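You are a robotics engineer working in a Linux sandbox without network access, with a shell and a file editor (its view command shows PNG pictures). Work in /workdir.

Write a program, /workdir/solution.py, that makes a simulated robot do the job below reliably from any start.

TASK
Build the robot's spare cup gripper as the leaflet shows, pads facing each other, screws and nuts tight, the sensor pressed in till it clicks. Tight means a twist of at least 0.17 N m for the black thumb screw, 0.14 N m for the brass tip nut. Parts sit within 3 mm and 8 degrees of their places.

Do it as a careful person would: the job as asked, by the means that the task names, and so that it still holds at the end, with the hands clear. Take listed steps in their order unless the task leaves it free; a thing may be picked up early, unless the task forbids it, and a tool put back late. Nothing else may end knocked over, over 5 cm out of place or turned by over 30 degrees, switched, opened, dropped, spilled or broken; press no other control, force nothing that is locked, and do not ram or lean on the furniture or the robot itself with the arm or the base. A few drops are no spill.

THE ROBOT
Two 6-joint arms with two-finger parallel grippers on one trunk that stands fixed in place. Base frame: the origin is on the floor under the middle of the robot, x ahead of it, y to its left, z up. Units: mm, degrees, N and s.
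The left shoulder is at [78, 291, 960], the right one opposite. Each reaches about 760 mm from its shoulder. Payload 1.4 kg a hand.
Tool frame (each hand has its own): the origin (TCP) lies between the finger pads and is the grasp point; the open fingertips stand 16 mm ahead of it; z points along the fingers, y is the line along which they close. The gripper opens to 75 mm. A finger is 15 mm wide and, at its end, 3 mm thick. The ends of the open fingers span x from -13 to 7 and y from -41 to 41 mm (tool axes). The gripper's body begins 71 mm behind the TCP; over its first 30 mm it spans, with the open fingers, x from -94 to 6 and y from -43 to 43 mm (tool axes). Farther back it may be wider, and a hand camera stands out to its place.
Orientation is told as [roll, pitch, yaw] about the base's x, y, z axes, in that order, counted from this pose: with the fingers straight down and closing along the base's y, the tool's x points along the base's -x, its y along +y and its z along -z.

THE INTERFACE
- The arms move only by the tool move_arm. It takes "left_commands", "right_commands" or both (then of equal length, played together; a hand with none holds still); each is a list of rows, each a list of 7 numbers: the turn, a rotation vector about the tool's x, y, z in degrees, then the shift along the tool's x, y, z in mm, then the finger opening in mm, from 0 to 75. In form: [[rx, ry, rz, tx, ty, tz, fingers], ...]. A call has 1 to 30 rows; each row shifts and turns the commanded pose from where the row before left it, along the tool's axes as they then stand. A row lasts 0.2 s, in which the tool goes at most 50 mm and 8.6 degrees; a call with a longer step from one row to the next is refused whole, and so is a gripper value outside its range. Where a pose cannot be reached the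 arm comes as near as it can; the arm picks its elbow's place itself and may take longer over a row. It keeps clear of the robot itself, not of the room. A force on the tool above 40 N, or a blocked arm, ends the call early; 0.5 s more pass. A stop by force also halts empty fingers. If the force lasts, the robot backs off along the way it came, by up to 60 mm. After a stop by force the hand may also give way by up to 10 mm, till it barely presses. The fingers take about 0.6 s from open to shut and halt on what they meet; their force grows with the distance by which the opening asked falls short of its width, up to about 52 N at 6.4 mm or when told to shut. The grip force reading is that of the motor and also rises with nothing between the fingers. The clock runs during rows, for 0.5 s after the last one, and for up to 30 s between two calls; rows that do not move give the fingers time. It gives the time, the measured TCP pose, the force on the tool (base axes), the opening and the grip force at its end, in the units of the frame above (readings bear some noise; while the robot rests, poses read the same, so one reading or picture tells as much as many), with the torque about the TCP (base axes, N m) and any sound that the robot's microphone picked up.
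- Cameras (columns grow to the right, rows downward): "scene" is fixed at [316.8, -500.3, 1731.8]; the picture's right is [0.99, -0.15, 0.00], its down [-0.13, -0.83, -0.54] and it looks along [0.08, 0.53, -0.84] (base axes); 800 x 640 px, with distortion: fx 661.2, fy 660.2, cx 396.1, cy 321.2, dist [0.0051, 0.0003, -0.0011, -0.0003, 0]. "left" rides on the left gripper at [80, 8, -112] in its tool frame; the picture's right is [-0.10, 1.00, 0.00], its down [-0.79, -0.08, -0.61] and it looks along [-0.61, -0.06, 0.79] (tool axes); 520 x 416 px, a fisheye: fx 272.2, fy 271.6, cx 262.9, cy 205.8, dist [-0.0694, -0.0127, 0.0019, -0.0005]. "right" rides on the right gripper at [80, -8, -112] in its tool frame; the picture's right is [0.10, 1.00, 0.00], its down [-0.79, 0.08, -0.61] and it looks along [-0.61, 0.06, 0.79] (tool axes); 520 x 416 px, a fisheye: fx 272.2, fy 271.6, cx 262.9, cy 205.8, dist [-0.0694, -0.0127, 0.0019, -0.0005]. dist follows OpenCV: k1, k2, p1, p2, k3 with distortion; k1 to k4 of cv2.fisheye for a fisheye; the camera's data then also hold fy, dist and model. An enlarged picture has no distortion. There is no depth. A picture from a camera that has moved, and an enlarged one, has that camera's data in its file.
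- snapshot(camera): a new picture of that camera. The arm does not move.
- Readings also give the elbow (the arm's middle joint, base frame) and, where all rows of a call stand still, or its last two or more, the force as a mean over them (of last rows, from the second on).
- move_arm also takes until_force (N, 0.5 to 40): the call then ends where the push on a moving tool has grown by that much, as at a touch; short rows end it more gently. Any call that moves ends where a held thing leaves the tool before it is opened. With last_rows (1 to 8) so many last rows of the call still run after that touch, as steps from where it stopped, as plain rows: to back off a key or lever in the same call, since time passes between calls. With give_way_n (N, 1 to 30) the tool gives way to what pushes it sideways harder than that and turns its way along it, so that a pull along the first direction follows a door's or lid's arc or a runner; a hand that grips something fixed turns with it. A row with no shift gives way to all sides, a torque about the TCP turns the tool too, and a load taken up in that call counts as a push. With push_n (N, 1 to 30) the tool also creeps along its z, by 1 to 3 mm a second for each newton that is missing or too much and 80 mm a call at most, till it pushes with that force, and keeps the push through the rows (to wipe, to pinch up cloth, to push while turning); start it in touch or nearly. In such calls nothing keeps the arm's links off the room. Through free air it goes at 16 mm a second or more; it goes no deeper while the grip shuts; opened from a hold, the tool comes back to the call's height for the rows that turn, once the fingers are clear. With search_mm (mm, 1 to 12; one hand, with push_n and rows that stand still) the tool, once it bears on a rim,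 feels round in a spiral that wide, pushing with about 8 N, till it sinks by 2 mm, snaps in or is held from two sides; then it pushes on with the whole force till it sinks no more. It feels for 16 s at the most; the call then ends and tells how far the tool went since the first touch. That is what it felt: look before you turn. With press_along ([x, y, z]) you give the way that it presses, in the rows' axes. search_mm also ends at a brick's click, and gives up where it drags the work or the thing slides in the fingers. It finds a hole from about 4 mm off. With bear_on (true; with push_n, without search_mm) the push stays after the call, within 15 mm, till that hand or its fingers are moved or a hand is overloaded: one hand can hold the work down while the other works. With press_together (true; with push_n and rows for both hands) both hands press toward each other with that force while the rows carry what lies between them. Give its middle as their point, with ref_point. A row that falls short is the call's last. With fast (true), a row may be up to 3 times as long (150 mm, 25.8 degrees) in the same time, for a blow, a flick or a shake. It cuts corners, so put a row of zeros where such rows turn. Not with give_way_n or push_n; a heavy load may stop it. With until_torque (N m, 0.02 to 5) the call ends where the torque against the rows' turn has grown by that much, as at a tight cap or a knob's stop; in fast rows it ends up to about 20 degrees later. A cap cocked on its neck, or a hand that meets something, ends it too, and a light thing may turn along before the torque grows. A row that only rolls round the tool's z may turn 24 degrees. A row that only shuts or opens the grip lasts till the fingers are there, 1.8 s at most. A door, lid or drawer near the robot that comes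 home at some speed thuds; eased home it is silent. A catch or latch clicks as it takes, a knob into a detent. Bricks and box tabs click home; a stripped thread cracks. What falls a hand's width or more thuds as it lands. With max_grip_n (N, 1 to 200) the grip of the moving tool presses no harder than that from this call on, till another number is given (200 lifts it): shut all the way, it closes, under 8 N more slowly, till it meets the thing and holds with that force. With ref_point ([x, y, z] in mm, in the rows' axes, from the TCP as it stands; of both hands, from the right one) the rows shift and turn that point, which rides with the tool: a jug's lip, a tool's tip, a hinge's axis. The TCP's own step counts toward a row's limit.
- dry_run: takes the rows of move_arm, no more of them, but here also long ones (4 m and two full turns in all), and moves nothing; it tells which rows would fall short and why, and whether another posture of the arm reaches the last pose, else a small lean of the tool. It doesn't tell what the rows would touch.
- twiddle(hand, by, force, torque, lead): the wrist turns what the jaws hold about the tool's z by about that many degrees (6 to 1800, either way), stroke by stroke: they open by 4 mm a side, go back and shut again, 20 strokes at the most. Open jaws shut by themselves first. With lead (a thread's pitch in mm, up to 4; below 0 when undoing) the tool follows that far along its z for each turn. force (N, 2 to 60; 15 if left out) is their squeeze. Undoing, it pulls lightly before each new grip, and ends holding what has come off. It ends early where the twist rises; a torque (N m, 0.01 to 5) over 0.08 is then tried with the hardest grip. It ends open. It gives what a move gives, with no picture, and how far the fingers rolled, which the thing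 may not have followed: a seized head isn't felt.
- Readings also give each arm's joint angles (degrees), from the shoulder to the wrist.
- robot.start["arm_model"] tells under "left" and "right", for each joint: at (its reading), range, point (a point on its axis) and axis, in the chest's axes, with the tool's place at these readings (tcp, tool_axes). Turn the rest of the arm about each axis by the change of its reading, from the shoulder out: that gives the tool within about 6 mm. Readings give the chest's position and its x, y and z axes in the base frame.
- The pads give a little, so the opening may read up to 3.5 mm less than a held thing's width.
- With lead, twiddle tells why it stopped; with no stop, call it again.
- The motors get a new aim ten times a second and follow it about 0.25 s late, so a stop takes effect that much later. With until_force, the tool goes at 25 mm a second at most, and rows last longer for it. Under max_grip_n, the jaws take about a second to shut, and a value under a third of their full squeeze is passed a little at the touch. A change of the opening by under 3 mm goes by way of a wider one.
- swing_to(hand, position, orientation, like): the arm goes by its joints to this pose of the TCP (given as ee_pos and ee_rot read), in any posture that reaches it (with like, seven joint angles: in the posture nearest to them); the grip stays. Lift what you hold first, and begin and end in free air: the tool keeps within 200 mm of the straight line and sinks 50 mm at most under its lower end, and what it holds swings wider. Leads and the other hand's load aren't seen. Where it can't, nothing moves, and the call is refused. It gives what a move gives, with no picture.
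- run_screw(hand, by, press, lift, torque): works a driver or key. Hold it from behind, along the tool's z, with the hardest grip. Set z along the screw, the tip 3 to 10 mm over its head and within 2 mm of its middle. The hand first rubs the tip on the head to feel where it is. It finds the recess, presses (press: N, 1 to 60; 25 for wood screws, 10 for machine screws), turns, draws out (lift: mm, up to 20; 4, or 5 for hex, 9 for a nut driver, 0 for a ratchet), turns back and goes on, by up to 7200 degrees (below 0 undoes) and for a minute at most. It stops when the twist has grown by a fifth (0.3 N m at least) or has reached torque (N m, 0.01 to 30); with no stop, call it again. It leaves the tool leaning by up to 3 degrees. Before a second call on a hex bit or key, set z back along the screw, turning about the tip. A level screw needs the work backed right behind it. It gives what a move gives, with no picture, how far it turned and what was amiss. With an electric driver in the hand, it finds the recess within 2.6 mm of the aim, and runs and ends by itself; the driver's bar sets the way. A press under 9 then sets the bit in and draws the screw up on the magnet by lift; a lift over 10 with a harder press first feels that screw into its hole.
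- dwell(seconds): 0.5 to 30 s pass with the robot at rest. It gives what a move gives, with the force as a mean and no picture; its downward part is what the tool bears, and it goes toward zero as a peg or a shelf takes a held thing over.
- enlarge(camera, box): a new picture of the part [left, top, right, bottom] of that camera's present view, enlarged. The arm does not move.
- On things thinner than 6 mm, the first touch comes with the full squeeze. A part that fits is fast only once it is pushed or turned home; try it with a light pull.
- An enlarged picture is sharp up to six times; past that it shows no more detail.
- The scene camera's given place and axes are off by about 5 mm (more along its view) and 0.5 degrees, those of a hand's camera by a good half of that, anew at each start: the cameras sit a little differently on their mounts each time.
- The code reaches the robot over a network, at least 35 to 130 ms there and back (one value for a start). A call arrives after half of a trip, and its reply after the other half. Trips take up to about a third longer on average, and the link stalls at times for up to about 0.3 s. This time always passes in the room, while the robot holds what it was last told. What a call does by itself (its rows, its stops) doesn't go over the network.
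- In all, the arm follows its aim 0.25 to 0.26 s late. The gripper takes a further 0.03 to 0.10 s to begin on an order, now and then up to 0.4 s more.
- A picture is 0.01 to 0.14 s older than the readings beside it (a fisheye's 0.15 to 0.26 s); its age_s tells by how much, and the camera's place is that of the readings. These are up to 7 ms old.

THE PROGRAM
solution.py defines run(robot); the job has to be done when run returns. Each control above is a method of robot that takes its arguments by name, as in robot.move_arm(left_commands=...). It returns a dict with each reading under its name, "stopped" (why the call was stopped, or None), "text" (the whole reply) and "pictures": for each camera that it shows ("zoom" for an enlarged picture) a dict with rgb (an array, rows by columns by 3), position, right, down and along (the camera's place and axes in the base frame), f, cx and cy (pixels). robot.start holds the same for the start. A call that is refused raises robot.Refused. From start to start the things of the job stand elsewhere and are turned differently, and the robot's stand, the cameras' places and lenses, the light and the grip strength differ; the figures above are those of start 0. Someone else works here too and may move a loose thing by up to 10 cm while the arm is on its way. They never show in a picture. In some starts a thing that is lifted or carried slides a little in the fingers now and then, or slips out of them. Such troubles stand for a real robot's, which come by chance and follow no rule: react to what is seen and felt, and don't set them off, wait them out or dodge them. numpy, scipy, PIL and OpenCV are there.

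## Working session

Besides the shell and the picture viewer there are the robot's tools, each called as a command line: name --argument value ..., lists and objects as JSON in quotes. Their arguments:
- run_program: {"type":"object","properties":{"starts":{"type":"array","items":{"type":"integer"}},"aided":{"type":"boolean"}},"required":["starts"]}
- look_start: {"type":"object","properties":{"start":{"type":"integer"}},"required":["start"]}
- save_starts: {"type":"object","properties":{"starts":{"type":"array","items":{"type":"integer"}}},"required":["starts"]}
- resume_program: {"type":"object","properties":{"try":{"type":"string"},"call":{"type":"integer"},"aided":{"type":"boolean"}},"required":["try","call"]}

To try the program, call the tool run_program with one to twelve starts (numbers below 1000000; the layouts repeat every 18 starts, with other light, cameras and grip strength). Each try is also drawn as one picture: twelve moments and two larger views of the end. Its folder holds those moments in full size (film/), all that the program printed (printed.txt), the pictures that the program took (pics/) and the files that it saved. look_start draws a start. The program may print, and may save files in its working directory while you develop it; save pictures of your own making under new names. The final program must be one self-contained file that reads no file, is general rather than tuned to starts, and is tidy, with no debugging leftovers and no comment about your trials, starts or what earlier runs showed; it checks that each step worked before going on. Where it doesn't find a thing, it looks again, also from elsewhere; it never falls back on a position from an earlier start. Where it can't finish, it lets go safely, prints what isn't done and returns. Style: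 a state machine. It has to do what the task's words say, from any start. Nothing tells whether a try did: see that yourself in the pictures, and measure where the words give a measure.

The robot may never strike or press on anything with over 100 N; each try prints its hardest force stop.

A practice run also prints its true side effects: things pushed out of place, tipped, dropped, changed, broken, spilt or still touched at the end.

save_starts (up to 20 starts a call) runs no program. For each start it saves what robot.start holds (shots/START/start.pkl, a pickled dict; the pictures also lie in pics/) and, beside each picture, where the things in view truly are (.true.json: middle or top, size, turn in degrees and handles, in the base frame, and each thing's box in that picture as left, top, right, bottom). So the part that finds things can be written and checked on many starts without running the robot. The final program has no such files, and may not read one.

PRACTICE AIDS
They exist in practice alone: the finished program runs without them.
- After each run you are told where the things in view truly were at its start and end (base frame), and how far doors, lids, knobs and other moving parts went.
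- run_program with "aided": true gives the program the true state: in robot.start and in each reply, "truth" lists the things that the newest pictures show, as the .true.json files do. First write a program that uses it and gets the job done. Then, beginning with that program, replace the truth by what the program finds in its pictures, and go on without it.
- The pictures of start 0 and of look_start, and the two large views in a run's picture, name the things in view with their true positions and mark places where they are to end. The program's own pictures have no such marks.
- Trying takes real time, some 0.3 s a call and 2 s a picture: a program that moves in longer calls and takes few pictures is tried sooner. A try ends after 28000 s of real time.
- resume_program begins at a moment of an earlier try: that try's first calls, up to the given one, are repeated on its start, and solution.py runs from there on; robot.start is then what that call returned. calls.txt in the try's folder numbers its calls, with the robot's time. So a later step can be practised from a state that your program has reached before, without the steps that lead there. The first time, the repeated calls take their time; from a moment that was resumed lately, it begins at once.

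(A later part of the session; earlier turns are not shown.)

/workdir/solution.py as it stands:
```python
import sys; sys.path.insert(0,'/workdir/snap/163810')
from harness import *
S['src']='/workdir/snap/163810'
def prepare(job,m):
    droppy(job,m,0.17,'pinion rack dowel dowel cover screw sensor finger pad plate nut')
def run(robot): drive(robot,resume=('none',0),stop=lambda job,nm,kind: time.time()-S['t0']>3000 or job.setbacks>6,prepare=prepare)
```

```bash
cd /workdir; ls; wc -l src/*.py; cat dev/build.py; cat dev/rs.sh
```

```text
dev
pics
runs
shots
snap
solution.py
src
start0
view
   119 src/m1_geom.py
   136 src/m2_kin.py
   192 src/m3_shapes.py
   336 src/m4_parts.py
   242 src/m5_vision.py
   291 src/m6_arm.py
   367 src/m7_cell.py
   213 src/m8_finder.py
   256 src/m9_plan.py
   444 src/ma_skills.py
   252 src/mb_job.py
  2848 total
"""Concatenate src/m*.py into one tidy solution.py."""
import glob,re,sys,ast
out=[]
for f in sorted(glob.glob('/workdir/src/m*.py')):
    L=[l for l in open(f).read().split('\n') if not re.match(r'from m\w+ import \*|\s*def log\(|\s*log\(|DEBUG|\s*if DEBUG',l)]
    out.append('\n'.join(L).strip('\n'))
text='\n\n\n'.join(out)+'\n'
text=re.sub(r'(# -{20,}\n)\n+(?=(def|class|@))',r'\1\n',text)
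ast.parse(text)
dest=sys.argv[1] if sys.argv[1:] else '/workdir/solution.py'
open(dest,'w').write(text); print(dest,len(text.split('\n')),'lines; longest',max(map(len,text.split('\n'))))
#!/bin/bash
# rs.sh RUNFOLDER CALL 'stop expression' ['python lines for prepare(job,m)']
d=/workdir/snap/$(date +%H%M%S); mkdir -p $d; cp /workdir/src/m*.py /workdir/dev/harness.py $d/
cat > /workdir/solution.py <<F
import sys; sys.path.insert(0,'$d')
from harness import *
S['src']='$d'
def prepare(job,m):
    ${4:-pass}
def run(robot): drive(robot,resume=('$1',${2:-0}),stop=lambda job,nm,kind: ${3:-False},prepare=prepare)
F
```

```bash
cd /workdir; cat src/mb_job.py
```

```text
from ma_skills import *


# ----------------------------------------------------------------------------
# The job as a state machine: each state returns the next one
# ----------------------------------------------------------------------------

class Job:
    PATIENCE = 10

    def __init__(self, robot):
        self.cell = Cell(robot)
        self.steps = leaflet_steps()
        self.seats = [seat for step in self.steps for seat in step]
        self.untrued = list(self.steps[-1])
        self.handling = self.winding = None
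        self.setbacks = self.relays = self.searches = 0

    def run(self, state=None):
        state = state or self.locate
        while state:
            try:
                state = self.enter(state)
            except Exception as trouble:
                log('' if isinstance(trouble, Setback) else __import__('traceback').format_exc())
                print("Setback:", trouble)
                log("SETBACK", trouble)
                self.setbacks += 1
                state = self.recover if self.setbacks < self.PATIENCE + 3 else self.abandon if state != self.abandon else None
        self.report()

    def enter(self, state):
        return state()

    def report(self):
        missing = ["%s not %s" % (seat.kind.name, "fastened" if seat.part else "in place")
                   for seat in self.seats if not (seat.part and seat.fastened)]
        print("Not done: " + ", ".join(missing) if missing else "The gripper is built.")

    def open_steps(self):
        return [free for step in self.steps if (free := [seat for seat in step if not seat.part])]

    def progress(self):
        self.setbacks = self.relays = 0
        self.cell.doubted = []
        for arm in self.cell.arms:
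            arm.failures = []

    # Finding things

    def locate(self):
        """Find the housing and the leaflet, moving the arms out of the scene camera's way as needed."""
        cell = self.cell
        for heading in (-45, -100, -15):
            for arm in cell.arms:
                arm.parked[0] = heading
                cell.park(arm)
            if cell.find_housing():
                break
        else:
            raise Setback("the housing is not to be seen")
        for arm in cell.arms:
            arm.parked = cell.parking(arm)
            cell.park(arm)
        cell.find_leaflet()
        return self.take_stock

    def take_stock(self):
        """Look for the parts that are unaccounted for with the scene camera, also behind the parked arms."""
        cell = self.cell
        for aside in (0, -28, 28):
            for arm in cell.arms:
                cell.park(arm, aside)
            survey_bench(cell)
            if not cell.wanted():
                break
        for arm in cell.arms:
            cell.park(arm)
        return self.look_closer if cell.wanted() else self.choose

    def look_closer(self):
        """Look for them with the hands' cameras, from other places each time."""
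        cell = self.cell
        self.searches += 1
        spots = grid((0, -200, 200, -400, 400), (-90, 90)) if self.searches % 2 else grid((-100, 100, -300, 300, -480, 480), (-150, 0, 150))
        for spot in apply(cell.housing, raised(spots, -HOUSING_HEIGHT)):
            if cell.wanted() and (arm := cell.look_down_on(spot)):
                survey(cell, arm.view, spot + grid((-130, 130), (-130, 130), (0,)), cell.wanted())
                cell.prune()
        return self.choose

    def choose(self):
        cell, open_steps = self.cell, self.open_steps()
        log('stock', [(p.kind.name, p.frame[:2, 3].round(), int(tilt_of(p.frame)), round(p.score, 2)) for p in cell.loose()])
        if self.setbacks >= self.PATIENCE or self.relays >= self.PATIENCE:
            return self.finish
        cell.prune()
        if any(seat.part and not seat.fastened for seat in self.seats):
            return self.tighten
        if not open_steps:
            return self.true_up if self.untrued else self.finish
        if not self.handling:
            foresee(cell, open_steps)
        seats = open_steps[0]
        if not cell.loose(seats[0].kind):
            cell.doubted = []
            raise Setback("no %s is in sight" % seats[0].kind.name)
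        move = plan_ahead(cell, open_steps[1:]) or plan(cell, seats)
        if move is None:
            for part in cell.loose(seats[0].kind):
                cell.doubt(part)
            raise Setback("no arm can bring the %s to its seat" % seats[0].kind.name)
        log('PLAN', move.part.kind.name, move.arm.side, 'cost %.1f' % move.cost, 'lean', [round(np.sign(-(f @ move.hold.tool)[2, 0]) * (180 - tilt_of(f @ move.hold.tool))) for f in (move.start, move.end)], 'seat' if move.seat else 'rough' if move.hold.rough else 'relay')
        cell.calibrate(move.arm)
        self.handling = Handling(cell, move)
        return self.pick

    # Fitting one part

    def pick(self):
        self.handling.pick()
        return self.offer if self.handling.seat else self.relay

    def relay(self):
        self.relays += 1
        self.handling.set_down(self.handling.move.end)
        return self.take_stock if self.cell.lacking(self.handling.kind) > 0 else self.choose

    def offer(self):
        self.handling.offer()
        return self.push_home

    def push_home(self):
        self.handling.push_home()
        return self.let_go

    def let_go(self):
        self.handling.release()
        return self.inspect

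    def inspect(self):
        """See that the part has stayed in its seat, and all the way down."""
        cell, handling = self.cell, self.handling
        part, seat = handling.part, handling.seat
        found = cell.sight_seated(handling.arm, seat, part)
        if found.score < 0.4 or found.count < 25 or handling.fallen:
            found = max(found, cell.sight_seated(cell.look_at(handling.arm, seat), seat, part), key=Fit.evidence)
        if handling.fallen:
            found = max(found, cell.sight_perched(handling.arm, seat, part), key=Fit.evidence)
        height = (apply(found.frame, handling.sole()) - apply(seat.frame(cell.housing), handling.sole()))[:, 2].max()
        log('SEATED', part.kind.name, round(found.score, 2), step_of(inv(seat.home(cell.housing)) @ found.frame), found.count)
        if found.score < (0.52 if handling.fallen else 0.3):
            cell.lose(part)
            raise Setback("the %s is not in its seat" % part.kind.name)
        part.frame, handling.fallen = found.frame, False
        home = cell.clicked if part.kind is SENSOR else height < seat.rest * (part.kind in THREADED) + 1.8 + 0.25 * handling.retakes
        if not home:
            return self.retake
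        part.seat, seat.part, seat.fastened = seat, part, part.kind not in THREADED
        if part.kind is not RACK:
            part.frame = shifted(seat.frame(cell.housing), UP * height * (part.kind in THREADED))
        self.progress()
        return self.choose

    def retake(self):
        if self.handling.retakes > 3 or not self.handling.retake():
            raise Setback("the %s does not go home" % self.handling.kind.name)
        return self.push_home

    def wind_on(self, seat):
        """Bring a hand over a screw or nut."""
        strokes = plan_strokes(self.cell, seat)
        if strokes is None:
            raise Setback("no arm can turn the %s" % seat.kind.name)
        log('STROKES', strokes[0].side, 180 - tilt_of(strokes[2]), strokes[3])
        self.cell.calibrate(strokes[0])
        self.winding = Winding(self.cell, seat, *strokes)
        self.winding.hover()
        return self.winding

    def tighten(self):
        seat = next(seat for seat in self.seats if seat.part and not seat.fastened)
        winding = self.wind_on(seat)
        winding.descend()
        tight = winding.wind()
        winding.withdraw()
        winding.sight()
        self.winding = None
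        if not tight or winding.height() > 2.2:
            raise Setback("the %s is not tight" % seat.kind.name)
        seat.fastened = True
        self.progress()
        return self.choose

    def true_up(self):
        """Leave a rack, with all that it carries, where the leaflet shows it."""
        seat = self.untrued[0]
        winding = self.wind_on(seat)
        for leeway in (1.2, 1.3, 1.5, 1.8, 2.0):
            log('NOTE rack astray %.1f' % rack_astray(self.cell, winding.arm, seat, 60))
            if abs(rack_astray(self.cell, winding.arm, seat, 60)) < leeway:
                break
            winding.centre()
            winding.withdraw()
            winding.sight()
        self.winding = None
        self.untrued.remove(seat)
        return self.choose

    # Setbacks, and the end

    def recover(self):
        """Free the hand, whatever went wrong, and see what lies where now."""
        cell, handling, winding, self.winding = self.cell, self.handling, self.winding, None
        if cell.housing is None:
            return self.locate
        if cell.working:
            cell.working.failures.append(cell.working.tool())
        if winding:
            winding.withdraw()
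        if handling and handling.arm.held:
            if handling.holding():
                return self.put_back
            if handling.note_fall():
                return self.inspect
            cell.lose(handling.part)
        cell.prune()
        return self.take_stock if cell.wanted() else self.choose

    def put_back(self):
        handling = self.handling
        if not handling.draw_out():
            handling.fallen = True
            handling.arm.relax()
            return self.let_go
        handling.set_down(handling.move.start)
        return self.take_stock if self.cell.wanted() else self.choose

    def abandon(self):
        """Put down what is held, right where the hand is."""
        if self.handling and (arm := self.handling.arm).held:
            arm.steer(shifted(arm.tool(), UP * (TABLE + 16 - arm.tool()[2, 3])), 4.0, False, until_force=14)
            arm.relax()
            self.handling.release()

    def finish(self):
        for arm in self.cell.arms:
            self.cell.park(arm)


def run(robot):
    Job(robot).run()
```

```bash
cd /workdir; cat src/m9_plan.py
```

```text
from m8_finder import *


# ----------------------------------------------------------------------------
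# Planning: which arm holds a part how, and where it sets it down on the way if one hold will not do
# ----------------------------------------------------------------------------

class Hold:
    """A way to hold a kind of part: the tool's pose in the part's frame."""

    def __init__(self, kind, tool, width, cost, rough):
        self.kind, self.tool, self.width, self.cost, self.rough = kind, tool, width, cost, rough

    def fits(self):
        return all(clearance(shape, self.tool, self.kind.shape, np.eye(4), 3) > 0.5
                   for shape in (jaws_shape(self.width + (8 if self.rough else 3)), wrist_shape()))


@functools.lru_cache(None)
def holds_of(kind):
    """Each grip at every pitch; slanting fingers take the part nearer to their leading corner."""
    holds, pitches = [], [-55, -45, -35, -25, *range(-170, 181, 10)]
    for grip in kind.grips + kind.rough_grips:
        (point, heading, width, depths), rough = grip, grip in kind.rough_grips
        for side, pitch, depth in itertools.product((0,) if kind.round else (0, 180), pitches, depths):
            tool = (flat(*point, heading + side) @ spin(y=pitch) @ pose(axes=FINGERS_DOWN)
                    @ flat(2.5 * np.sin(np.radians(2 * pitch)), 0, depth - 16))
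            cost = 0.25 * (depths[0] - depth) + 0.03 * norm(np.subtract(point, kind.grips[0][0]))
            holds.append(Hold(kind, tool, width, cost + 2.5 * rough, rough))
    return holds


class Access:
    """How a hand comes in and leaves: so much wider than the part, and so far along the slant of its fingers."""

    def __init__(self, spare, slant=0.0):
        self.spare, self.slant = spare, slant

    def way(self, tool):
        return UP - self.slant * tool[:3, 2] * (1, 1, 0)


ROOMY, NARROW, SLANTING, SNUG = Access(12), Access(7), Access(7, 1.2), Access(6)


class Move:
    """One arm takes a part from one pose to another, which is a seat or a place on the table."""

    def __init__(self, part, arm, hold, access, start, end, seat, cost):
        self.part, self.arm, self.hold, self.access = part, arm, hold, access
        self.start, self.end, self.seat, self.cost = start, end, seat, cost


class Planner:
    """A graph of places and of holds by an arm; an edge is a tool pose, checked for room only when it is wanted."""

    RELAY = 2.5

    def __init__(self, cell, parts, seats, access=ROOMY):
        self.cell, self.kind, self.holds = cell, parts[0].kind, holds_of(parts[0].kind)
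        self.parts, self.seats, self.access = parts, seats, access
        self.edges = []
        self.places = [self.levelled(part.frame) for part in self.parts]
        self.places += [shifted(seat.home(cell.housing), UP * seat.rest) for seat in seats]
        self.ends = len(self.places)
        self.connect(range(len(self.parts)), 0.5, 60)
        self.connect(range(len(self.parts), self.ends), 1.0, seats[0].top + 25)

    def levelled(self, frame):
        """A round part's pose, turned about its axis so that the jaws close level if it lies."""
        lying = self.kind.round and abs(frame[2, 2]) < 0.9
        return frame @ flat(yaw=np.degrees(np.arctan2(frame[2, 1], frame[2, 0]))) if lying else frame

    def connect(self, numbers, care, rise, extra=0.0):
        """Add the edges of some places."""
        hold_tools, hold_costs, rough = (np.array([getattr(hold, key) for hold in self.holds]) for key in ("tool", "cost", "rough"))
        local = self.kind.alike[:, None] @ hold_tools[None]
        for number in numbers:
            place = self.places[number]
            heights = place[2] @ local
            usable = (heights[..., 2] < -0.25) & (np.abs(heights[..., 1]) < 0.35)
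            if number >= len(self.parts):
                usable &= ~rough | (number >= self.ends and abs(place[2, 2]) > 0.99)
                usable[np.arange(len(usable)) % (3 if self.kind.round else 1) > 0] = False
            alike, hold = np.nonzero(usable)
            lowest = [(heights[alike, hold] @ raised(shape.corners(), 1).T).min(1) for shape in (jaws_shape(20), wrist_shape())]
            floor = min(TABLE, apply(place, self.kind.shape.corners())[:, 2].min())
            clear = (lowest[0] > floor + 0.5) & (lowest[1] > floor + 6)
            alike, hold = alike[clear], hold[clear]
            tools = place @ local[alike, hold]
            for index, arm in enumerate(self.cell.arms):
                cost = care * self.cell.strain(arm, tools, rise) + hold_costs[hold] / 2 + extra + 0.01
                self.edges.append(np.c_[np.full(len(hold), number), 2 * hold + index, alike, cost, 0 * hold][cost < 50])

    def add_relays(self, nearest=-150):
        """Add free spots on the table, with every way for the part to lie there. A screw may be let topple over."""
        cell, kind = self.cell, self.kind
        rests = list(kind.rests)
        if kind is SCREW and any(tilt_of(part.frame) > 170 for part in self.parts):
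            rests.append((kind.grounded(spin(y=100)), 16))
        radius = min(norm(apply(kind.rests[0][0], kind.shape.corners())[:, :2]).max(), 60)
        pillar = Shape("pillar")
        pillar.block(circle(radius, count=12), 0, 40)
        spots = apply(cell.housing, grid(span(420, 30), np.arange(nearest, 160 - radius, 30), (-HOUSING_HEIGHT,)))
        spots = np.vstack([spots] + [np.r_[part.centre()[:2], TABLE] for part in self.parts if nearest < 0])
        rooms = np.array([min(clearance(pillar, pose(spot), *thing, 30) for thing in cell.standing(*self.near(spot)))
                          for spot in spots])
        left, right = (norm((spots - arm.chain.base)[:, :2]) for arm in cell.arms)
        wishes = [np.maximum(left, right)] + [np.abs(far - wish) + share * norm(spots - cell.housing[:3, 3])
                                              for far in (left, right) for wish, share in ((270, 0.2), (400, 0.2), (520, 0.2), (430, -0.1))]
        spots = list(spots[np.unique([np.argmin(wish - 5 * rooms + 1e4 * (rooms < 10)) for wish in wishes])])
        if kind is COVER and "board" in cell.fixtures:
            spots += list(apply(cell.fixtures["board"][1], grid((-70, 0, 70), (0,), (16,))))
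        for spot, (rest, tipping) in itertools.product(spots, rests):
            if tipping > 15:
                first, lying = len(self.places), abs(rest[2, 2]) < 0.9
                self.places += [flat(*spot, yaw) @ rest for yaw in kind.yaws(rest, 20)]
                self.connect(range(first, len(self.places)), 0.5, 60, self.RELAY / 2 + lying * (1 + kind.round) + 10 / tipping)

    def near(self, spot):
        return [part for part in self.parts if norm((part.centre() - spot)[:2]) < 1]

    def crowding(self, number, node, frame):
        """What it costs that the hand has little room at a place, or a poor view of it."""
        hold, arm = self.holds[node // 2], self.cell.arms[node % 2]
        if not hold.fits:
            return np.inf
        tool, room = frame @ hold.tool, 8.0
        seated = len(self.parts) <= number < self.ends
        left_out = self.near(apply(frame, self.kind.shape.ball()[0])) + self.parts * (len(self.parts) == 1)
        if number >= self.ends and self.cell.room([(self.kind.shape, shifted(frame, UP * 9))], 8, *left_out) < 7:
            return np.inf
        access = self.access if number < len(self.parts) else SNUG if seated else ROOMY
        wide = hold.width + access.spare
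        for rise, opening in ((0, wide), (0, hold.width), (12, wide), (30, wide), (55, wide)):
            raised_tool = shifted(tool, access.way(tool) * rise)
            room = min(self.cell.room([(jaws_shape(opening), raised_tool)], room, *left_out, floor=False),
                       self.cell.room([(wrist_shape(), raised_tool)], room + 5, *left_out) - 5)
            if room < 0.8:
                return np.inf
        return 3 / room - 3 / 8 + self.blindness(arm, tool, frame, left_out, seated)

    def blindness(self, arm, tool, frame, left_out, seated):
        rise = UP * self.seats[0].entries[-1] * seated
        tool, corners = shifted(tool, rise), self.kind.shape.corners()
        points, eye = apply(frame, corners[::len(corners) // 24 + 1]) + rise, apply(tool, arm.mount[:3, 3])
        cost = 3 * np.any([hidden(points, eye, *thing, -2) for thing in self.cell.standing(*left_out)], 0).mean() ** 2
        if seated:
            solids = arm.solids(tool, 20)[:2] + [(arm.links(arm.chain.inverse(tool)[0][0]), np.eye(4))]
            cost += 0.5 * np.any([hidden(points, self.cell.eye[:3, 3], *solid) for solid in solids], 0).mean()
            cost += (max(np.degrees(np.arcsin(unit(eye - tool[:3, 3])[2])) - 62, 0) / 18) ** 2
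        return cost

    def easiest_pick(self):
        """What it costs at the least to pick up one of the parts."""
        edges, least = np.vstack(self.edges), np.inf
        edges = edges[edges[:, 0] < len(self.parts)]
        for (number, node, alike), cost in zip(edges[np.argsort(edges[:, 3]), :3].astype(int), np.sort(edges[:, 3])):
            if cost < least:
                least = min(least, cost + self.crowding(number, node, self.places[number] @ self.kind.alike[alike]))
        return least

    def best(self, direct=True):
        """The first move on the cheapest way from a part to a seat, or None."""
        edges = np.vstack(self.edges)
        self.edges = [edges]
        count, (place, node, alike) = len(self.places), edges[:, :3].astype(int).T
        source = place < len(self.parts)
        for _ in range(1500):
            reach, carried = np.full(count, np.inf), np.full(2 * len(self.holds), np.inf)
            reach[len(self.parts):self.ends] = 0
            for _ in range(0 if count == self.ends else 3):
                np.minimum.at(carried, node, np.where(source, np.inf, reach[place] + edges[:, 3]))
                np.minimum.at(reach, place, carried[node] + edges[:, 3])
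            fetched, ending = carried + np.inf, ~source if direct else place >= self.ends
            np.minimum.at(fetched, node, np.where(ending, reach[place] + edges[:, 3], np.inf))
            totals = np.where(source, fetched[node] + edges[:, 3], np.inf)
            if totals.min(initial=np.inf) == np.inf:
                break
            way = [totals.argmin()]
            for _ in range(count):
                way.append(np.argmin(np.where(ending & (node == node[way[-1]]), reach[place] + edges[:, 3], np.inf)))
                at, ending = place[way[-1]], ~source
                if at < self.ends:
                    break
                way.append(np.argmin(np.where(place == at, carried[node] + edges[:, 3], np.inf)))
            frames = [self.places[place[k]] @ self.kind.alike[alike[k]] for k in way]
            if edges[way, 4].all():
                seat = self.seats[at - len(self.parts)] if len(way) == 2 else None
                hold, index = divmod(node[way[0]], 2)
                part, arm = self.parts[place[way[0]]], self.cell.arms[index]
                return Move(part, arm, self.holds[hold], self.access, *frames[:2], seat, totals.min())
            for k, frame in zip(way, frames):
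                if not edges[k, 4]:
                    edges[k, 3:] += self.crowding(place[k], node[k], frame), 1
        return None


def plan(cell, seats):
    """The next move toward one of these seats, or None. A part that lies on the work comes first."""
    parts = cell.loose(seats[0].kind)
    for access in (ROOMY, NARROW, SLANTING):
        planner = Planner(cell, [part for part in parts if part.centre()[2] > TABLE + 60][:1] or parts, seats, access)
        move = planner.best()
        if (move is None or move.cost > Planner.RELAY + 1.5) and planner.easiest_pick() < np.inf:
            planner.add_relays()
            move = planner.best() or move
        if move:
            return move
    return None


def foresee(cell, steps):
    """Note on each part how hard it will be to pick up when its turn comes, with the assembly grown so far."""
    real = cell.parts
    for seats in steps:
        ghosts = [Part(seat.kind, seat.home(cell.housing), 1.0) for seat in seats]
        parts, cell.parts = cell.loose(seats[0].kind), cell.parts + ghosts[1:]
        for part in parts:
            part.outlook = Planner(cell, [part], seats).easiest_pick()
        cell.parts = [part for part in cell.parts if part not in parts] + ghosts[:1]
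    cell.parts = real


def plan_ahead(cell, later_steps):
    """A move that fetches a part from where the growing assembly would put it out of reach, or None."""
    for seats in later_steps:
        for part in cell.loose(seats[0].kind):
            if part.outlook > 5 and (planner := Planner(cell, [part], seats)).easiest_pick() < part.outlook - 3:
                planner.add_relays(nearest=30)
                if move := planner.best(direct=False):
                    return move
    return None


def plan_strokes(cell, seat):
    """The arm, the tool's pose and the clockwise stroke from it that turn a screw or nut soonest."""
    frame, angles, best = seat.frame(cell.housing), np.arange(0, -720, -10.0), (np.inf, None)
    for hold in holds_of(seat.kind):
        if hold.tool[2, 2] > -0.3 or not hold.fits:
            continue
        tools = orbit(frame @ hold.tool, frame[:3, 3], angles)
        roomy = [cell.room([(jaws_shape(hold.width + 9), tool), (wrist_shape(), tool)], 4, seat.part) >= 3.5 for tool in tools[:36]]
        for arm in cell.arms:
            joints, spare = arm.chain.inverse(tools)
            smooth = np.abs(np.diff(joints, axis=0, prepend=joints[:1])).max(1) < 30
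            for elbow in (60, 45, 30):
                usable = np.tile(roomy, 2) & smooth & (spare > 9) & (joints[:, 2] > elbow) & (cell.strain(arm, tools, 30) < np.inf)
                for first, last in np.flatnonzero(np.diff(np.r_[0, usable, 0])).reshape(-1, 2):
                    stroke = angles[first] - angles[last - 1]
                    cost = (110 / (stroke + 1e-3) + (60 - elbow) / 50 + 1 + hold.tool[2, 2] + hold.cost / 3
                            + 0.2 * (arm is not cell.working) + 0.3 * arm.wariness(tools[first:last]).mean())
                    if stroke > 20 and cost < best[0]:
                        best = cost, (arm, hold, tools[first], stroke)
    return best[1]
```

```bash
cd /workdir; cat src/ma_skills.py
```

```text
from m9_plan import *
def log(*a): pass


# ----------------------------------------------------------------------------
# Carrying out one move
# ----------------------------------------------------------------------------

class Handling:
    def __init__(self, cell, move):
        self.cell, self.move = cell, move
        self.arm, self.part, self.kind, self.hold, self.seat = move.arm, move.part, move.part.kind, move.hold, move.seat
        self.group = [(self.kind.shape, np.eye(4))]
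        self.misses = self.retakes = 0
        self.fallen = False

    # Picking up

    def grip_pose(self, rise=0.0):
        """The tool's pose for the planned hold, on the part as it was last seen."""
        seen = self.kind.nearest(self.part.frame, self.move.start)
        axes = flat(yaw=yaw_of(seen @ inv(self.move.start))) @ self.move.start @ self.hold.tool
        return pose((seen @ self.hold.tool)[:3, 3] + self.move.access.way(axes) * rise, axes[:3, :3])

    def headroom(self, tool):
        """How far the tool has to rise till its fingertips are over the part."""
        return self.part.corners()[:, 2].max() - apply(tool, jaws_shape(self.hold.width).corners())[:, 2].min()

    def recognise(self):
        """Look anew at whatever lies where the part is thought to be. Returns what is amiss, or None."""
        cell, part = self.cell, self.part
        view = self.arm.view(part.corners(), 30 if part.hole is None else 60)
        if part.hole is None:
            cell.parts.remove(part)
            around = part.centre() + grid((-45, 45), (-45, 45), (0,))
            kinds = [kind for kind in KINDS if kind is self.kind or kind is not DOWEL and (cell.loose(kind) or cell.lacking(kind))]
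            seen = Scan(cell, view, part.centre()).parts(kinds, np.vstack([around, part.corners()]))
            for other in sorted(seen, key=lambda other: norm(other.centre() - part.centre()))[:1]:
                if norm(other.centre() - part.centre()) > 15:
                    break
                if other.kind is not self.kind or gap(self.kind.nearest(other.frame, part.frame), part.frame)[1] > 10:
                    return "the %s lies otherwise than was thought" % other.kind.name
                cell.parts.remove(other)
                part.frame, part.sway = other.frame, other.sway
            cell.parts.append(part)
        if not self.refit(view, 8 if part.hole is None else 12):
            cell.doubt(part)
            return "the %s is not where it was seen" % self.kind.name
        return None

    def refit(self, view, reach):
        """Measure the part's place more finely, and from its size the hand's height over it. False: it is plainly not there."""
        cell, part, group = self.cell, self.part, list(self.group)
        blockers = cell.blockers(part)
        if part.hole is not None:
            group.append((BOARD.shape, inv(part.hole)))
            blockers = [blocker for blocker in blockers if blocker[0] is not BOARD.shape]
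        slack = slack_about(part.frame, pose(part.centre()), (reach, reach, 0.5, part.sway, part.sway, 3))
        found = search([view], group, [part.frame], reach, slack, blockers)
        if found.score < 0.33:
            return found.count < 15
        level, part.frame = part.centre()[2], found.frame
        doubt = min(reach, 7.5) / 3 / max(unit(view.camera[:3, 3] - part.centre())[2], 0.4)
        slack = slack_about(part.frame, pose(part.centre()), (3, 3, 3, part.sway, part.sway, 3))
        part.frame = search_in_depth([view], group, part.frame, doubt, slack, blockers).frame
        lift = UP * (level - part.centre()[2])
        log('LIFT', round(lift[2], 1))
        part.frame, self.arm.trim = shifted(part.frame, lift), shifted(self.arm.trim, lift)
        return True

    def holding(self):
        less, more = (self.hold.width, 6) if self.hold.rough else (5, 2)
        return max(1.2, self.hold.width - less) < self.arm.opening < self.hold.width + more

    def close(self, astray):
        """Shut the jaws on the part, which lies so far from where the hold wants it. Returns whether they have it."""
        arm = self.arm
        arm.set_jaws(0, max_grip_n=200)
        if not self.holding():
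            arm.set_jaws(self.hold.width + self.move.access.spare)
            self.back_off(self.headroom(arm.tool()) + 16, 6.0)
            return False
        arm.held, arm.grasp = self.part, step(step_of(astray) * (1, 0, 1, 0, 1, 0)) @ inv(self.hold.tool)
        return True

    def pick(self):
        arm, part = self.arm, self.part
        lift = self.headroom(self.grip_pose()) + 16
        arm.travel(self.grip_pose(lift), self.hold.width + self.move.access.spare)
        if amiss := self.recognise():
            raise Setback(amiss)
        arm.settle(self.grip_pose(lift - 10), 1.5)
        arm.settle(self.grip_pose(4), 1.0)
        self.refit(arm.view(part.corners(), 25 if self.kind is DOWEL else 8), 4)
        arm.settle(self.grip_pose())
        if (thickness := np.ptp(part.corners()[:, 2])) < 8 and self.kind is DOWEL:
            arm.steer(self.grip_pose(self.headroom(self.grip_pose()) - thickness - 1), 2.0, free=False)
        if not self.close(inv(arm.tool()) @ self.kind.nearest(part.frame, self.move.start) @ self.hold.tool):
            raise Setback("the jaws did not close on the %s" % self.kind.name)
        part.outlook = 0.0
        self.back_off(30, 4.0)
        self.check_held()

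    def back_off(self, height, pace):
        tool = self.arm.tool()
        self.arm.steer(shifted(tool, (UP if self.retakes else self.move.access.way(tool)) * height), pace, free=False)

    def check_held(self):
        if not self.holding():
            raise Setback("the %s slipped out of the jaws" % self.kind.name)

    # Looking at the held part

    def held_frame(self):
        return self.arm.tool() @ self.arm.grasp

    def sight_held(self, views, reach):
        """Find the part between the jaws, in which it may have slid or swung."""
        arm, tool = self.arm, self.arm.tool()
        pivot = tool @ flat(z=10)
        blockers = self.cell.blockers(self.part)
        slack = slack_about(self.held_frame(), pivot, (reach / 3, 0.4, reach / 3, 0.7, reach / 2, 1.5))
        found = fit(views, self.group, self.held_frame(), slack, blockers, (8, 4))
        if found.score < 0.45 and found.count > 25:
            frames = [pivot @ spin(y=pitch) @ inv(pivot) @ self.held_frame() for pitch in span(30, 6)]
            slack = slack_about(self.held_frame(), pivot, (4, 0.6, 4, 1, 6, 2))
            rival = search(views, self.group, frames, 8, slack, blockers, level=False, keep=3)
            if rival.score > found.score + 0.08 and rival.count > 0.6 * found.count:
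                found = rival
        if found.score > 0.33 and self.misses in (3, 7):
            found = search_in_depth(views, self.group, found.frame, 1.5, slack, blockers)
        if found.score > 0.33:
            log('grasp change', step_of(inv(pivot) @ found.frame @ inv(self.held_frame()) @ pivot))
            arm.grasp = inv(tool) @ found.frame
        return found.score > 0.33

    def sight(self, reach=2.0):
        """Measure anew where the hand, the held part and its seat are."""
        self.check_held()
        views = self.cell.sight_seat(self.arm, self.seat, apply(self.held_frame(), self.kind.shape.corners()), reach)
        return self.sight_held(views, reach)

    # Putting in

    def goal(self):
        return self.kind.nearest(self.seat.frame(self.cell.housing), self.move.end)

    def foot(self):
        """The middle of the end that goes in first, in the part's own frame."""
        return UP * self.kind.height * (self.move.end[2, 2] < 0)

    def sole(self):
        """Points round that middle."""
        corners = self.kind.shape.corners()
        return corners[np.abs(corners[:, 2] - self.foot()[2]) < 1] * (0.75, 0.75, 0) + self.foot()

    def offset(self):
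        return apply(self.held_frame(), self.foot()) - apply(self.goal(), self.foot())

    def height(self):
        """How far the part still has to go down, where it is highest."""
        return (apply(self.held_frame(), self.sole()) - apply(self.goal(), self.sole()))[:, 2].max()

    def aside(self):
        """How far beside the seat to aim: farther with each miss, and mostly along the line of sight, which is least sure."""
        along = unit((self.arm.tool()[:3, :3] @ self.arm.mount[:3, 3])[:2])
        reach, angle = max(self.misses - 1, 0), np.radians(137.5 * (self.misses - 2))
        return min(0.3 * reach, 2.2) * np.cos(angle) * along + min(0.17 * reach, 0.7) * np.sin(angle) * along[::-1] * (1, -1)

    def tool_for(self, height):
        return shifted(self.goal(), (*self.aside(), height)) @ inv(self.arm.grasp)

    def check_grasp(self):
        """The hand follows a part that has swung in the jaws only as far as it has reach and room."""
        tool, swung = self.tool_for(self.seat.rest), norm(self.arm.grasp[:3, 2] - self.hold.tool[2, :3])
        if swung > 0.1 and (swung > 0.45 or self.cell.strain(self.arm, tool[None], self.seat.top + 14)[0] == np.inf
                            or self.cell.room(self.arm.solids(tool)[:2], 1) < 0.5):
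            raise Setback("the %s has swung in the jaws" % self.kind.name)

    def bring(self, height, within):
        self.check_grasp()
        self.arm.settle(self.tool_for(height), within, 4, apply(self.arm.grasp, self.sole()), 4.0)

    def sink(self, height, pace=1.2):
        """Push the part down to this height, and return the height that it is then seen at."""
        self.check_grasp()
        self.arm.steer(self.tool_for(height), pace, free=False, until_force=16)
        self.sight()
        log('DIP', self.misses, round(height, 1), step_of(inv(self.goal()) @ self.held_frame()), self.arm.force)
        return self.height() if norm(self.offset()[:2]) < 4 else np.inf

    def lift(self, height):
        self.arm.rise(max(height - self.offset()[2], 1), 3.0)

    def enter(self, entry):
        """Get past one close fit: hover over it, dip, and look whether the part went in."""
        rest = self.seat.rest
        while self.misses < 12:
            self.bring(entry + 3, 1.5)
            for _ in range(3):
                self.sight()
                log('align', self.offset(), turn_of((self.held_frame() @ inv(self.goal()))[:3, :3]))
                close = norm(self.offset()[:2] - self.aside()) < 1.8
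                self.bring(entry + 2, 0.6)
                if close:
                    break
            for depth in (4, 7):
                height = self.sink(max(entry - depth, rest - 2))
                if height < max(entry - 3, rest + 1.3):
                    return
                if height > entry - 1:
                    break
            self.misses += 1
            self.lift(entry + 3)
        raise Setback("the %s does not go in" % self.kind.name)

    def lower(self):
        """Bring a part that has entered all the way down; ease it back where it cocks. Returns whether it got there."""
        for attempt, leeway in enumerate({COVER: (3.4, 5, 6.8), SENSOR: (3, 3, 3), NUT: (1.6, 1.6, 1.8)}.get(self.kind, (1.6, 2.3, 3))):
            if self.sink(self.seat.rest - 1 - attempt, 3.0) < self.seat.rest + leeway:
                return True
            self.arm.steer(self.tool_for(self.offset()[2] + 1), free=False)
        return False

    def offer(self):
        """Carry the part over its seat and get it started."""
        self.arm.travel(self.tool_for(self.seat.top + 14))
        self.sight(5.0)
        self.cell.clicked = False
        self.bring(self.seat.top + 3, 1.0)
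        for entry in self.seat.entries:
            self.enter(entry)

    def push_home(self):
        while not self.lower():
            self.misses += 3
            self.lift(self.seat.entries[-1] + 3)
            self.enter(self.seat.entries[-1])
        if self.kind is SENSOR:
            self.click_in()
        if self.seat.root().kind is RACK and self.kind is not NUT:
            centre_rack(self.cell, self.arm, self.seat, self.sight)

    def click_in(self):
        """Press harder step by step till the catch is heard."""
        motors = self.arm.motors
        for force in (8, 14, 20, 26):
            if self.cell.clicked:
                break
            self.arm.press(motors, force)
            self.arm.press(motors, 1.5)

    def release(self):
        arm, tool = self.arm, self.arm.tool()
        self.part.frame, arm.held = self.held_frame(), None
        arm.set_jaws(self.hold.width + SNUG.spare)
        arm.settle(shifted(tool, UP * 2), 1.5, 2)
        arm.steer(shifted(tool, UP * (self.headroom(tool) + 12)), 6.0)

    def retake(self):
        """Take hold again of a part that has not gone all the way down."""
        tool = self.kind.nearest(self.part.frame, self.move.end) @ self.hold.tool
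        self.arm.travel(shifted(tool, UP * (self.headroom(tool) + 12)), self.hold.width + ROOMY.spare)
        self.cell.sight_seat(self.arm, self.seat, self.part.corners(), 4.0)
        self.arm.settle(shifted(tool, UP * (self.headroom(tool) + 3)), 1.0)
        self.arm.settle(shifted(tool, UP * 0.7))
        self.retakes += 1
        if not self.close(inv(self.arm.tool()) @ tool):
            return False
        for entry in self.seat.entries:
            if self.offset()[2] > entry - 1.5:
                self.misses = 0
                self.lift(entry + 3)
                self.enter(entry)
        return True

    # Putting down

    def note_fall(self):
        """The part has left the jaws. Returns whether that was over its seat."""
        over_seat = self.seat and norm(self.offset()[:2]) < 15
        self.part.frame, self.arm.held, self.fallen = self.held_frame(), None, True
        self.arm.set_jaws(self.hold.width + SNUG.spare)
        return over_seat

    def draw_out(self):
        """Lift the part clear of its seat. Returns False if it is caught there, or is best taken anew where it is."""
        if not self.seat or norm(self.offset()[:2]) > 25:
            return True
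        if self.kind is COVER and self.offset()[2] < 22:
            return False
        self.arm.relax()
        self.arm.steer(shifted(self.arm.tool(), UP * max(self.seat.top + 14 - self.offset()[2], 1)), 3.0, False, until_force=20)
        return self.offset()[2] > self.seat.top + 6

    def set_down(self, end):
        """Lay the part down, to be taken up again in another way. If it has swung far, the table sets it straight."""
        arm = self.arm
        if not self.hold.rough:
            self.sight_held([arm.view(apply(self.held_frame(), self.kind.shape.corners()))], 4.0)
        planned = end @ self.hold.tool
        for share in (1, 0.6, 0.3, 0):
            tool = blend(planned, end @ inv(arm.grasp), share)
            lowest = [apply(frame, self.kind.shape.corners())[:, 2].min() for frame in (end, tool @ arm.grasp)]
            tool = shifted(tool, UP * (lowest[0] - lowest[1]))
            if self.cell.strain(arm, tool[None], 40)[0] < np.inf and self.cell.room(arm.solids(tool)[1:2], 4) >= 4:
                break
        arm.travel(shifted(tool, UP * 25))
        self.check_held()
        arm.settle(shifted(tool, UP * 12), 0.7 if self.kind is DOWEL else 1.5)
        arm.steer(shifted(tool, UP * -3.5), 1.5, False, until_force=14)
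        arm.relax()
        self.release()
        self.part.frame = shifted(end, (self.part.frame - end)[:3, 3] * (1, 1, 0))
        if self.part.hole is not None and end is self.move.start:
            self.part.frame = self.cell.fixtures["board"][1] @ self.part.hole
        else:
            self.part.hole = None
        self.recognise()


def rack_astray(cell, arm, seat, height=30):
    """How far the post of the rack under a seat has slid along the housing, at this height."""
    rack = seat.root()
    frame = rack.part.frame if rack.part else arm.tool() @ arm.grasp
    return (apply(frame, UP * height) - rack.home(cell.housing)[:3, 3]) @ cell.housing[:3, 0]


def centre_rack(cell, arm, seat, sight):
    """A rack slides easily; push it back to its place by the part that the hand holds."""
    if abs(rack_astray(cell, arm, seat)) < 1.3:
        return
    for _ in range(8):
        astray = rack_astray(cell, arm, seat)
        log('centre', astray)
        if abs(astray) < 0.8:
            break
        arm.shift(cell.housing[:3, 0] * -np.clip(astray, -2.5, 2.5), 1.0)
        sight()
    arm.relax()


class Winding:
    """Turns a screw or nut down, stroke by stroke. At the last the jaws slip on it: their squeeze sets the twist."""

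    PITCH = 1.0
    TIGHT = 0.22
    LAST_STROKE = 28

    def __init__(self, cell, seat, arm, hold, tool, stroke):
        self.cell, self.seat, self.arm, self.hold, self.stroke = cell, seat, arm, hold, stroke
        self.first = shifted(tool, -seat.frame(cell.housing)[:3, 3])
        self.foot = seat.part.frame[:3, 3]
        self.wide = hold.width + 9
        self.angle = self.unseen = 0.0
        self.idle_torques = [0.07]

    def height(self):
        return self.foot[2] - self.seat.home(self.cell.housing)[2, 3]

    def tool(self, rise=0.0):
        return orbit(shifted(self.first, self.foot + UP * rise), self.foot, [-self.angle])[0]

    def sight(self):
        found = self.cell.sight_seated(self.arm, self.seat, self.seat.part)
        frame = self.seat.frame(self.cell.housing)
        log('HEIGHT', round(self.height(), 1), step_of(inv(frame) @ found.frame), round(found.score, 2))
        height = (found.frame - frame)[2, 3] if found.score > 0.3 else self.height()
        self.seat.part.frame = shifted(frame, UP * max(height, 0))
        self.foot, self.unseen = self.seat.part.frame[:3, 3], 0.0

    def hover(self):
        self.arm.travel(self.tool(22), self.wide)
        self.sight()

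    def descend(self):
        self.arm.settle(self.tool(9), 1.0)
        self.arm.settle(self.tool(), 1.0)

    def turn_to(self, angle, opening, drift, **options):
        """Carry the jaws round to this angle, clockwise from the start of a stroke. Returns why they stopped early, or None."""
        stopped = self.arm.circle(self.tool(), self.foot, self.angle - angle, drift, opening, **options)
        self.angle = self.stroke / 2
        self.angle -= yaw_of(self.arm.tool() @ inv(self.tool()))
        return stopped

    def stroke_on(self, length, squeeze, **options):
        """Open, go back, take hold and turn, with a pull toward where the part belongs. Returns why that stopped early, or None."""
        arm, start = self.arm, (self.stroke - length) / 2
        self.turn_to(start, self.wide, np.zeros(3), max_grip_n=200)
        self.angle = start
        if self.unseen > 650:
            arm.play([])
            self.sight()
        arm.settle(self.tool(), 1.8, 3)
        drift = np.clip(self.seat.home(self.cell.housing)[:3, 3] - self.foot, (-1.5, -1.5, -0.7), (1.5, 1.5, -0.4))
        stopped = self.turn_to(start + length, 0, drift, max_grip_n=squeeze, **options)
        turned = self.angle - start
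        log('WIND', round(turned), squeeze, round(self.height(), 1), arm.torque, arm.force, arm.opening, bool(stopped))
        if abs(arm.opening + 1 - self.hold.width) > 3:
            raise Setback("the jaws lost the %s" % self.seat.kind.name)
        self.foot = self.foot + np.r_[drift[:2] * turned / length, -min(self.PITCH * turned / 360, self.height())]
        self.unseen += turned
        return stopped

    def twist(self):
        return self.arm.torque[2] - np.median(self.idle_torques)

    def run_down(self, torque):
        """Long strokes, till the twist rises or the thread should be used up."""
        for _ in range(int((self.height() / self.PITCH + 1) * 360 / self.stroke) + 1):
            if self.stroke_on(self.stroke, 36, until_torque=torque) or self.twist() > self.TIGHT:
                break
            self.idle_torques.append(self.arm.torque[2])

    def pull_tight(self):
        """Short strokes with a squeeze that grows till the twist is enough twice over. Returns False if it turns freely."""
        squeeze, enough = 36, 0
        for _ in range(6):
            self.unseen = np.inf
            self.stroke_on(min(self.LAST_STROKE, self.stroke), squeeze)
            enough = enough + 1 if self.twist() > self.TIGHT else 0
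            if self.twist() < 0.08 or enough == 2:
                break
            squeeze += 0 if enough else 4
        return enough == 2

    def wind(self):
        for torque in np.linspace(0.12, 0.2, 6):
            self.run_down(torque)
            if self.pull_tight():
                return True
        return False

    def centre(self):
        """Bring the rack back by its nut, with too light a hold to turn that."""
        self.descend()
        self.arm.set_jaws(0, max_grip_n=12)
        centre_rack(self.cell, self.arm, self.seat, self.sight)

    def withdraw(self):
        tool = self.arm.tool()
        self.arm.set_jaws(self.wide, max_grip_n=200)
        self.arm.steer(shifted(tool, UP * 22), 6.0)
```

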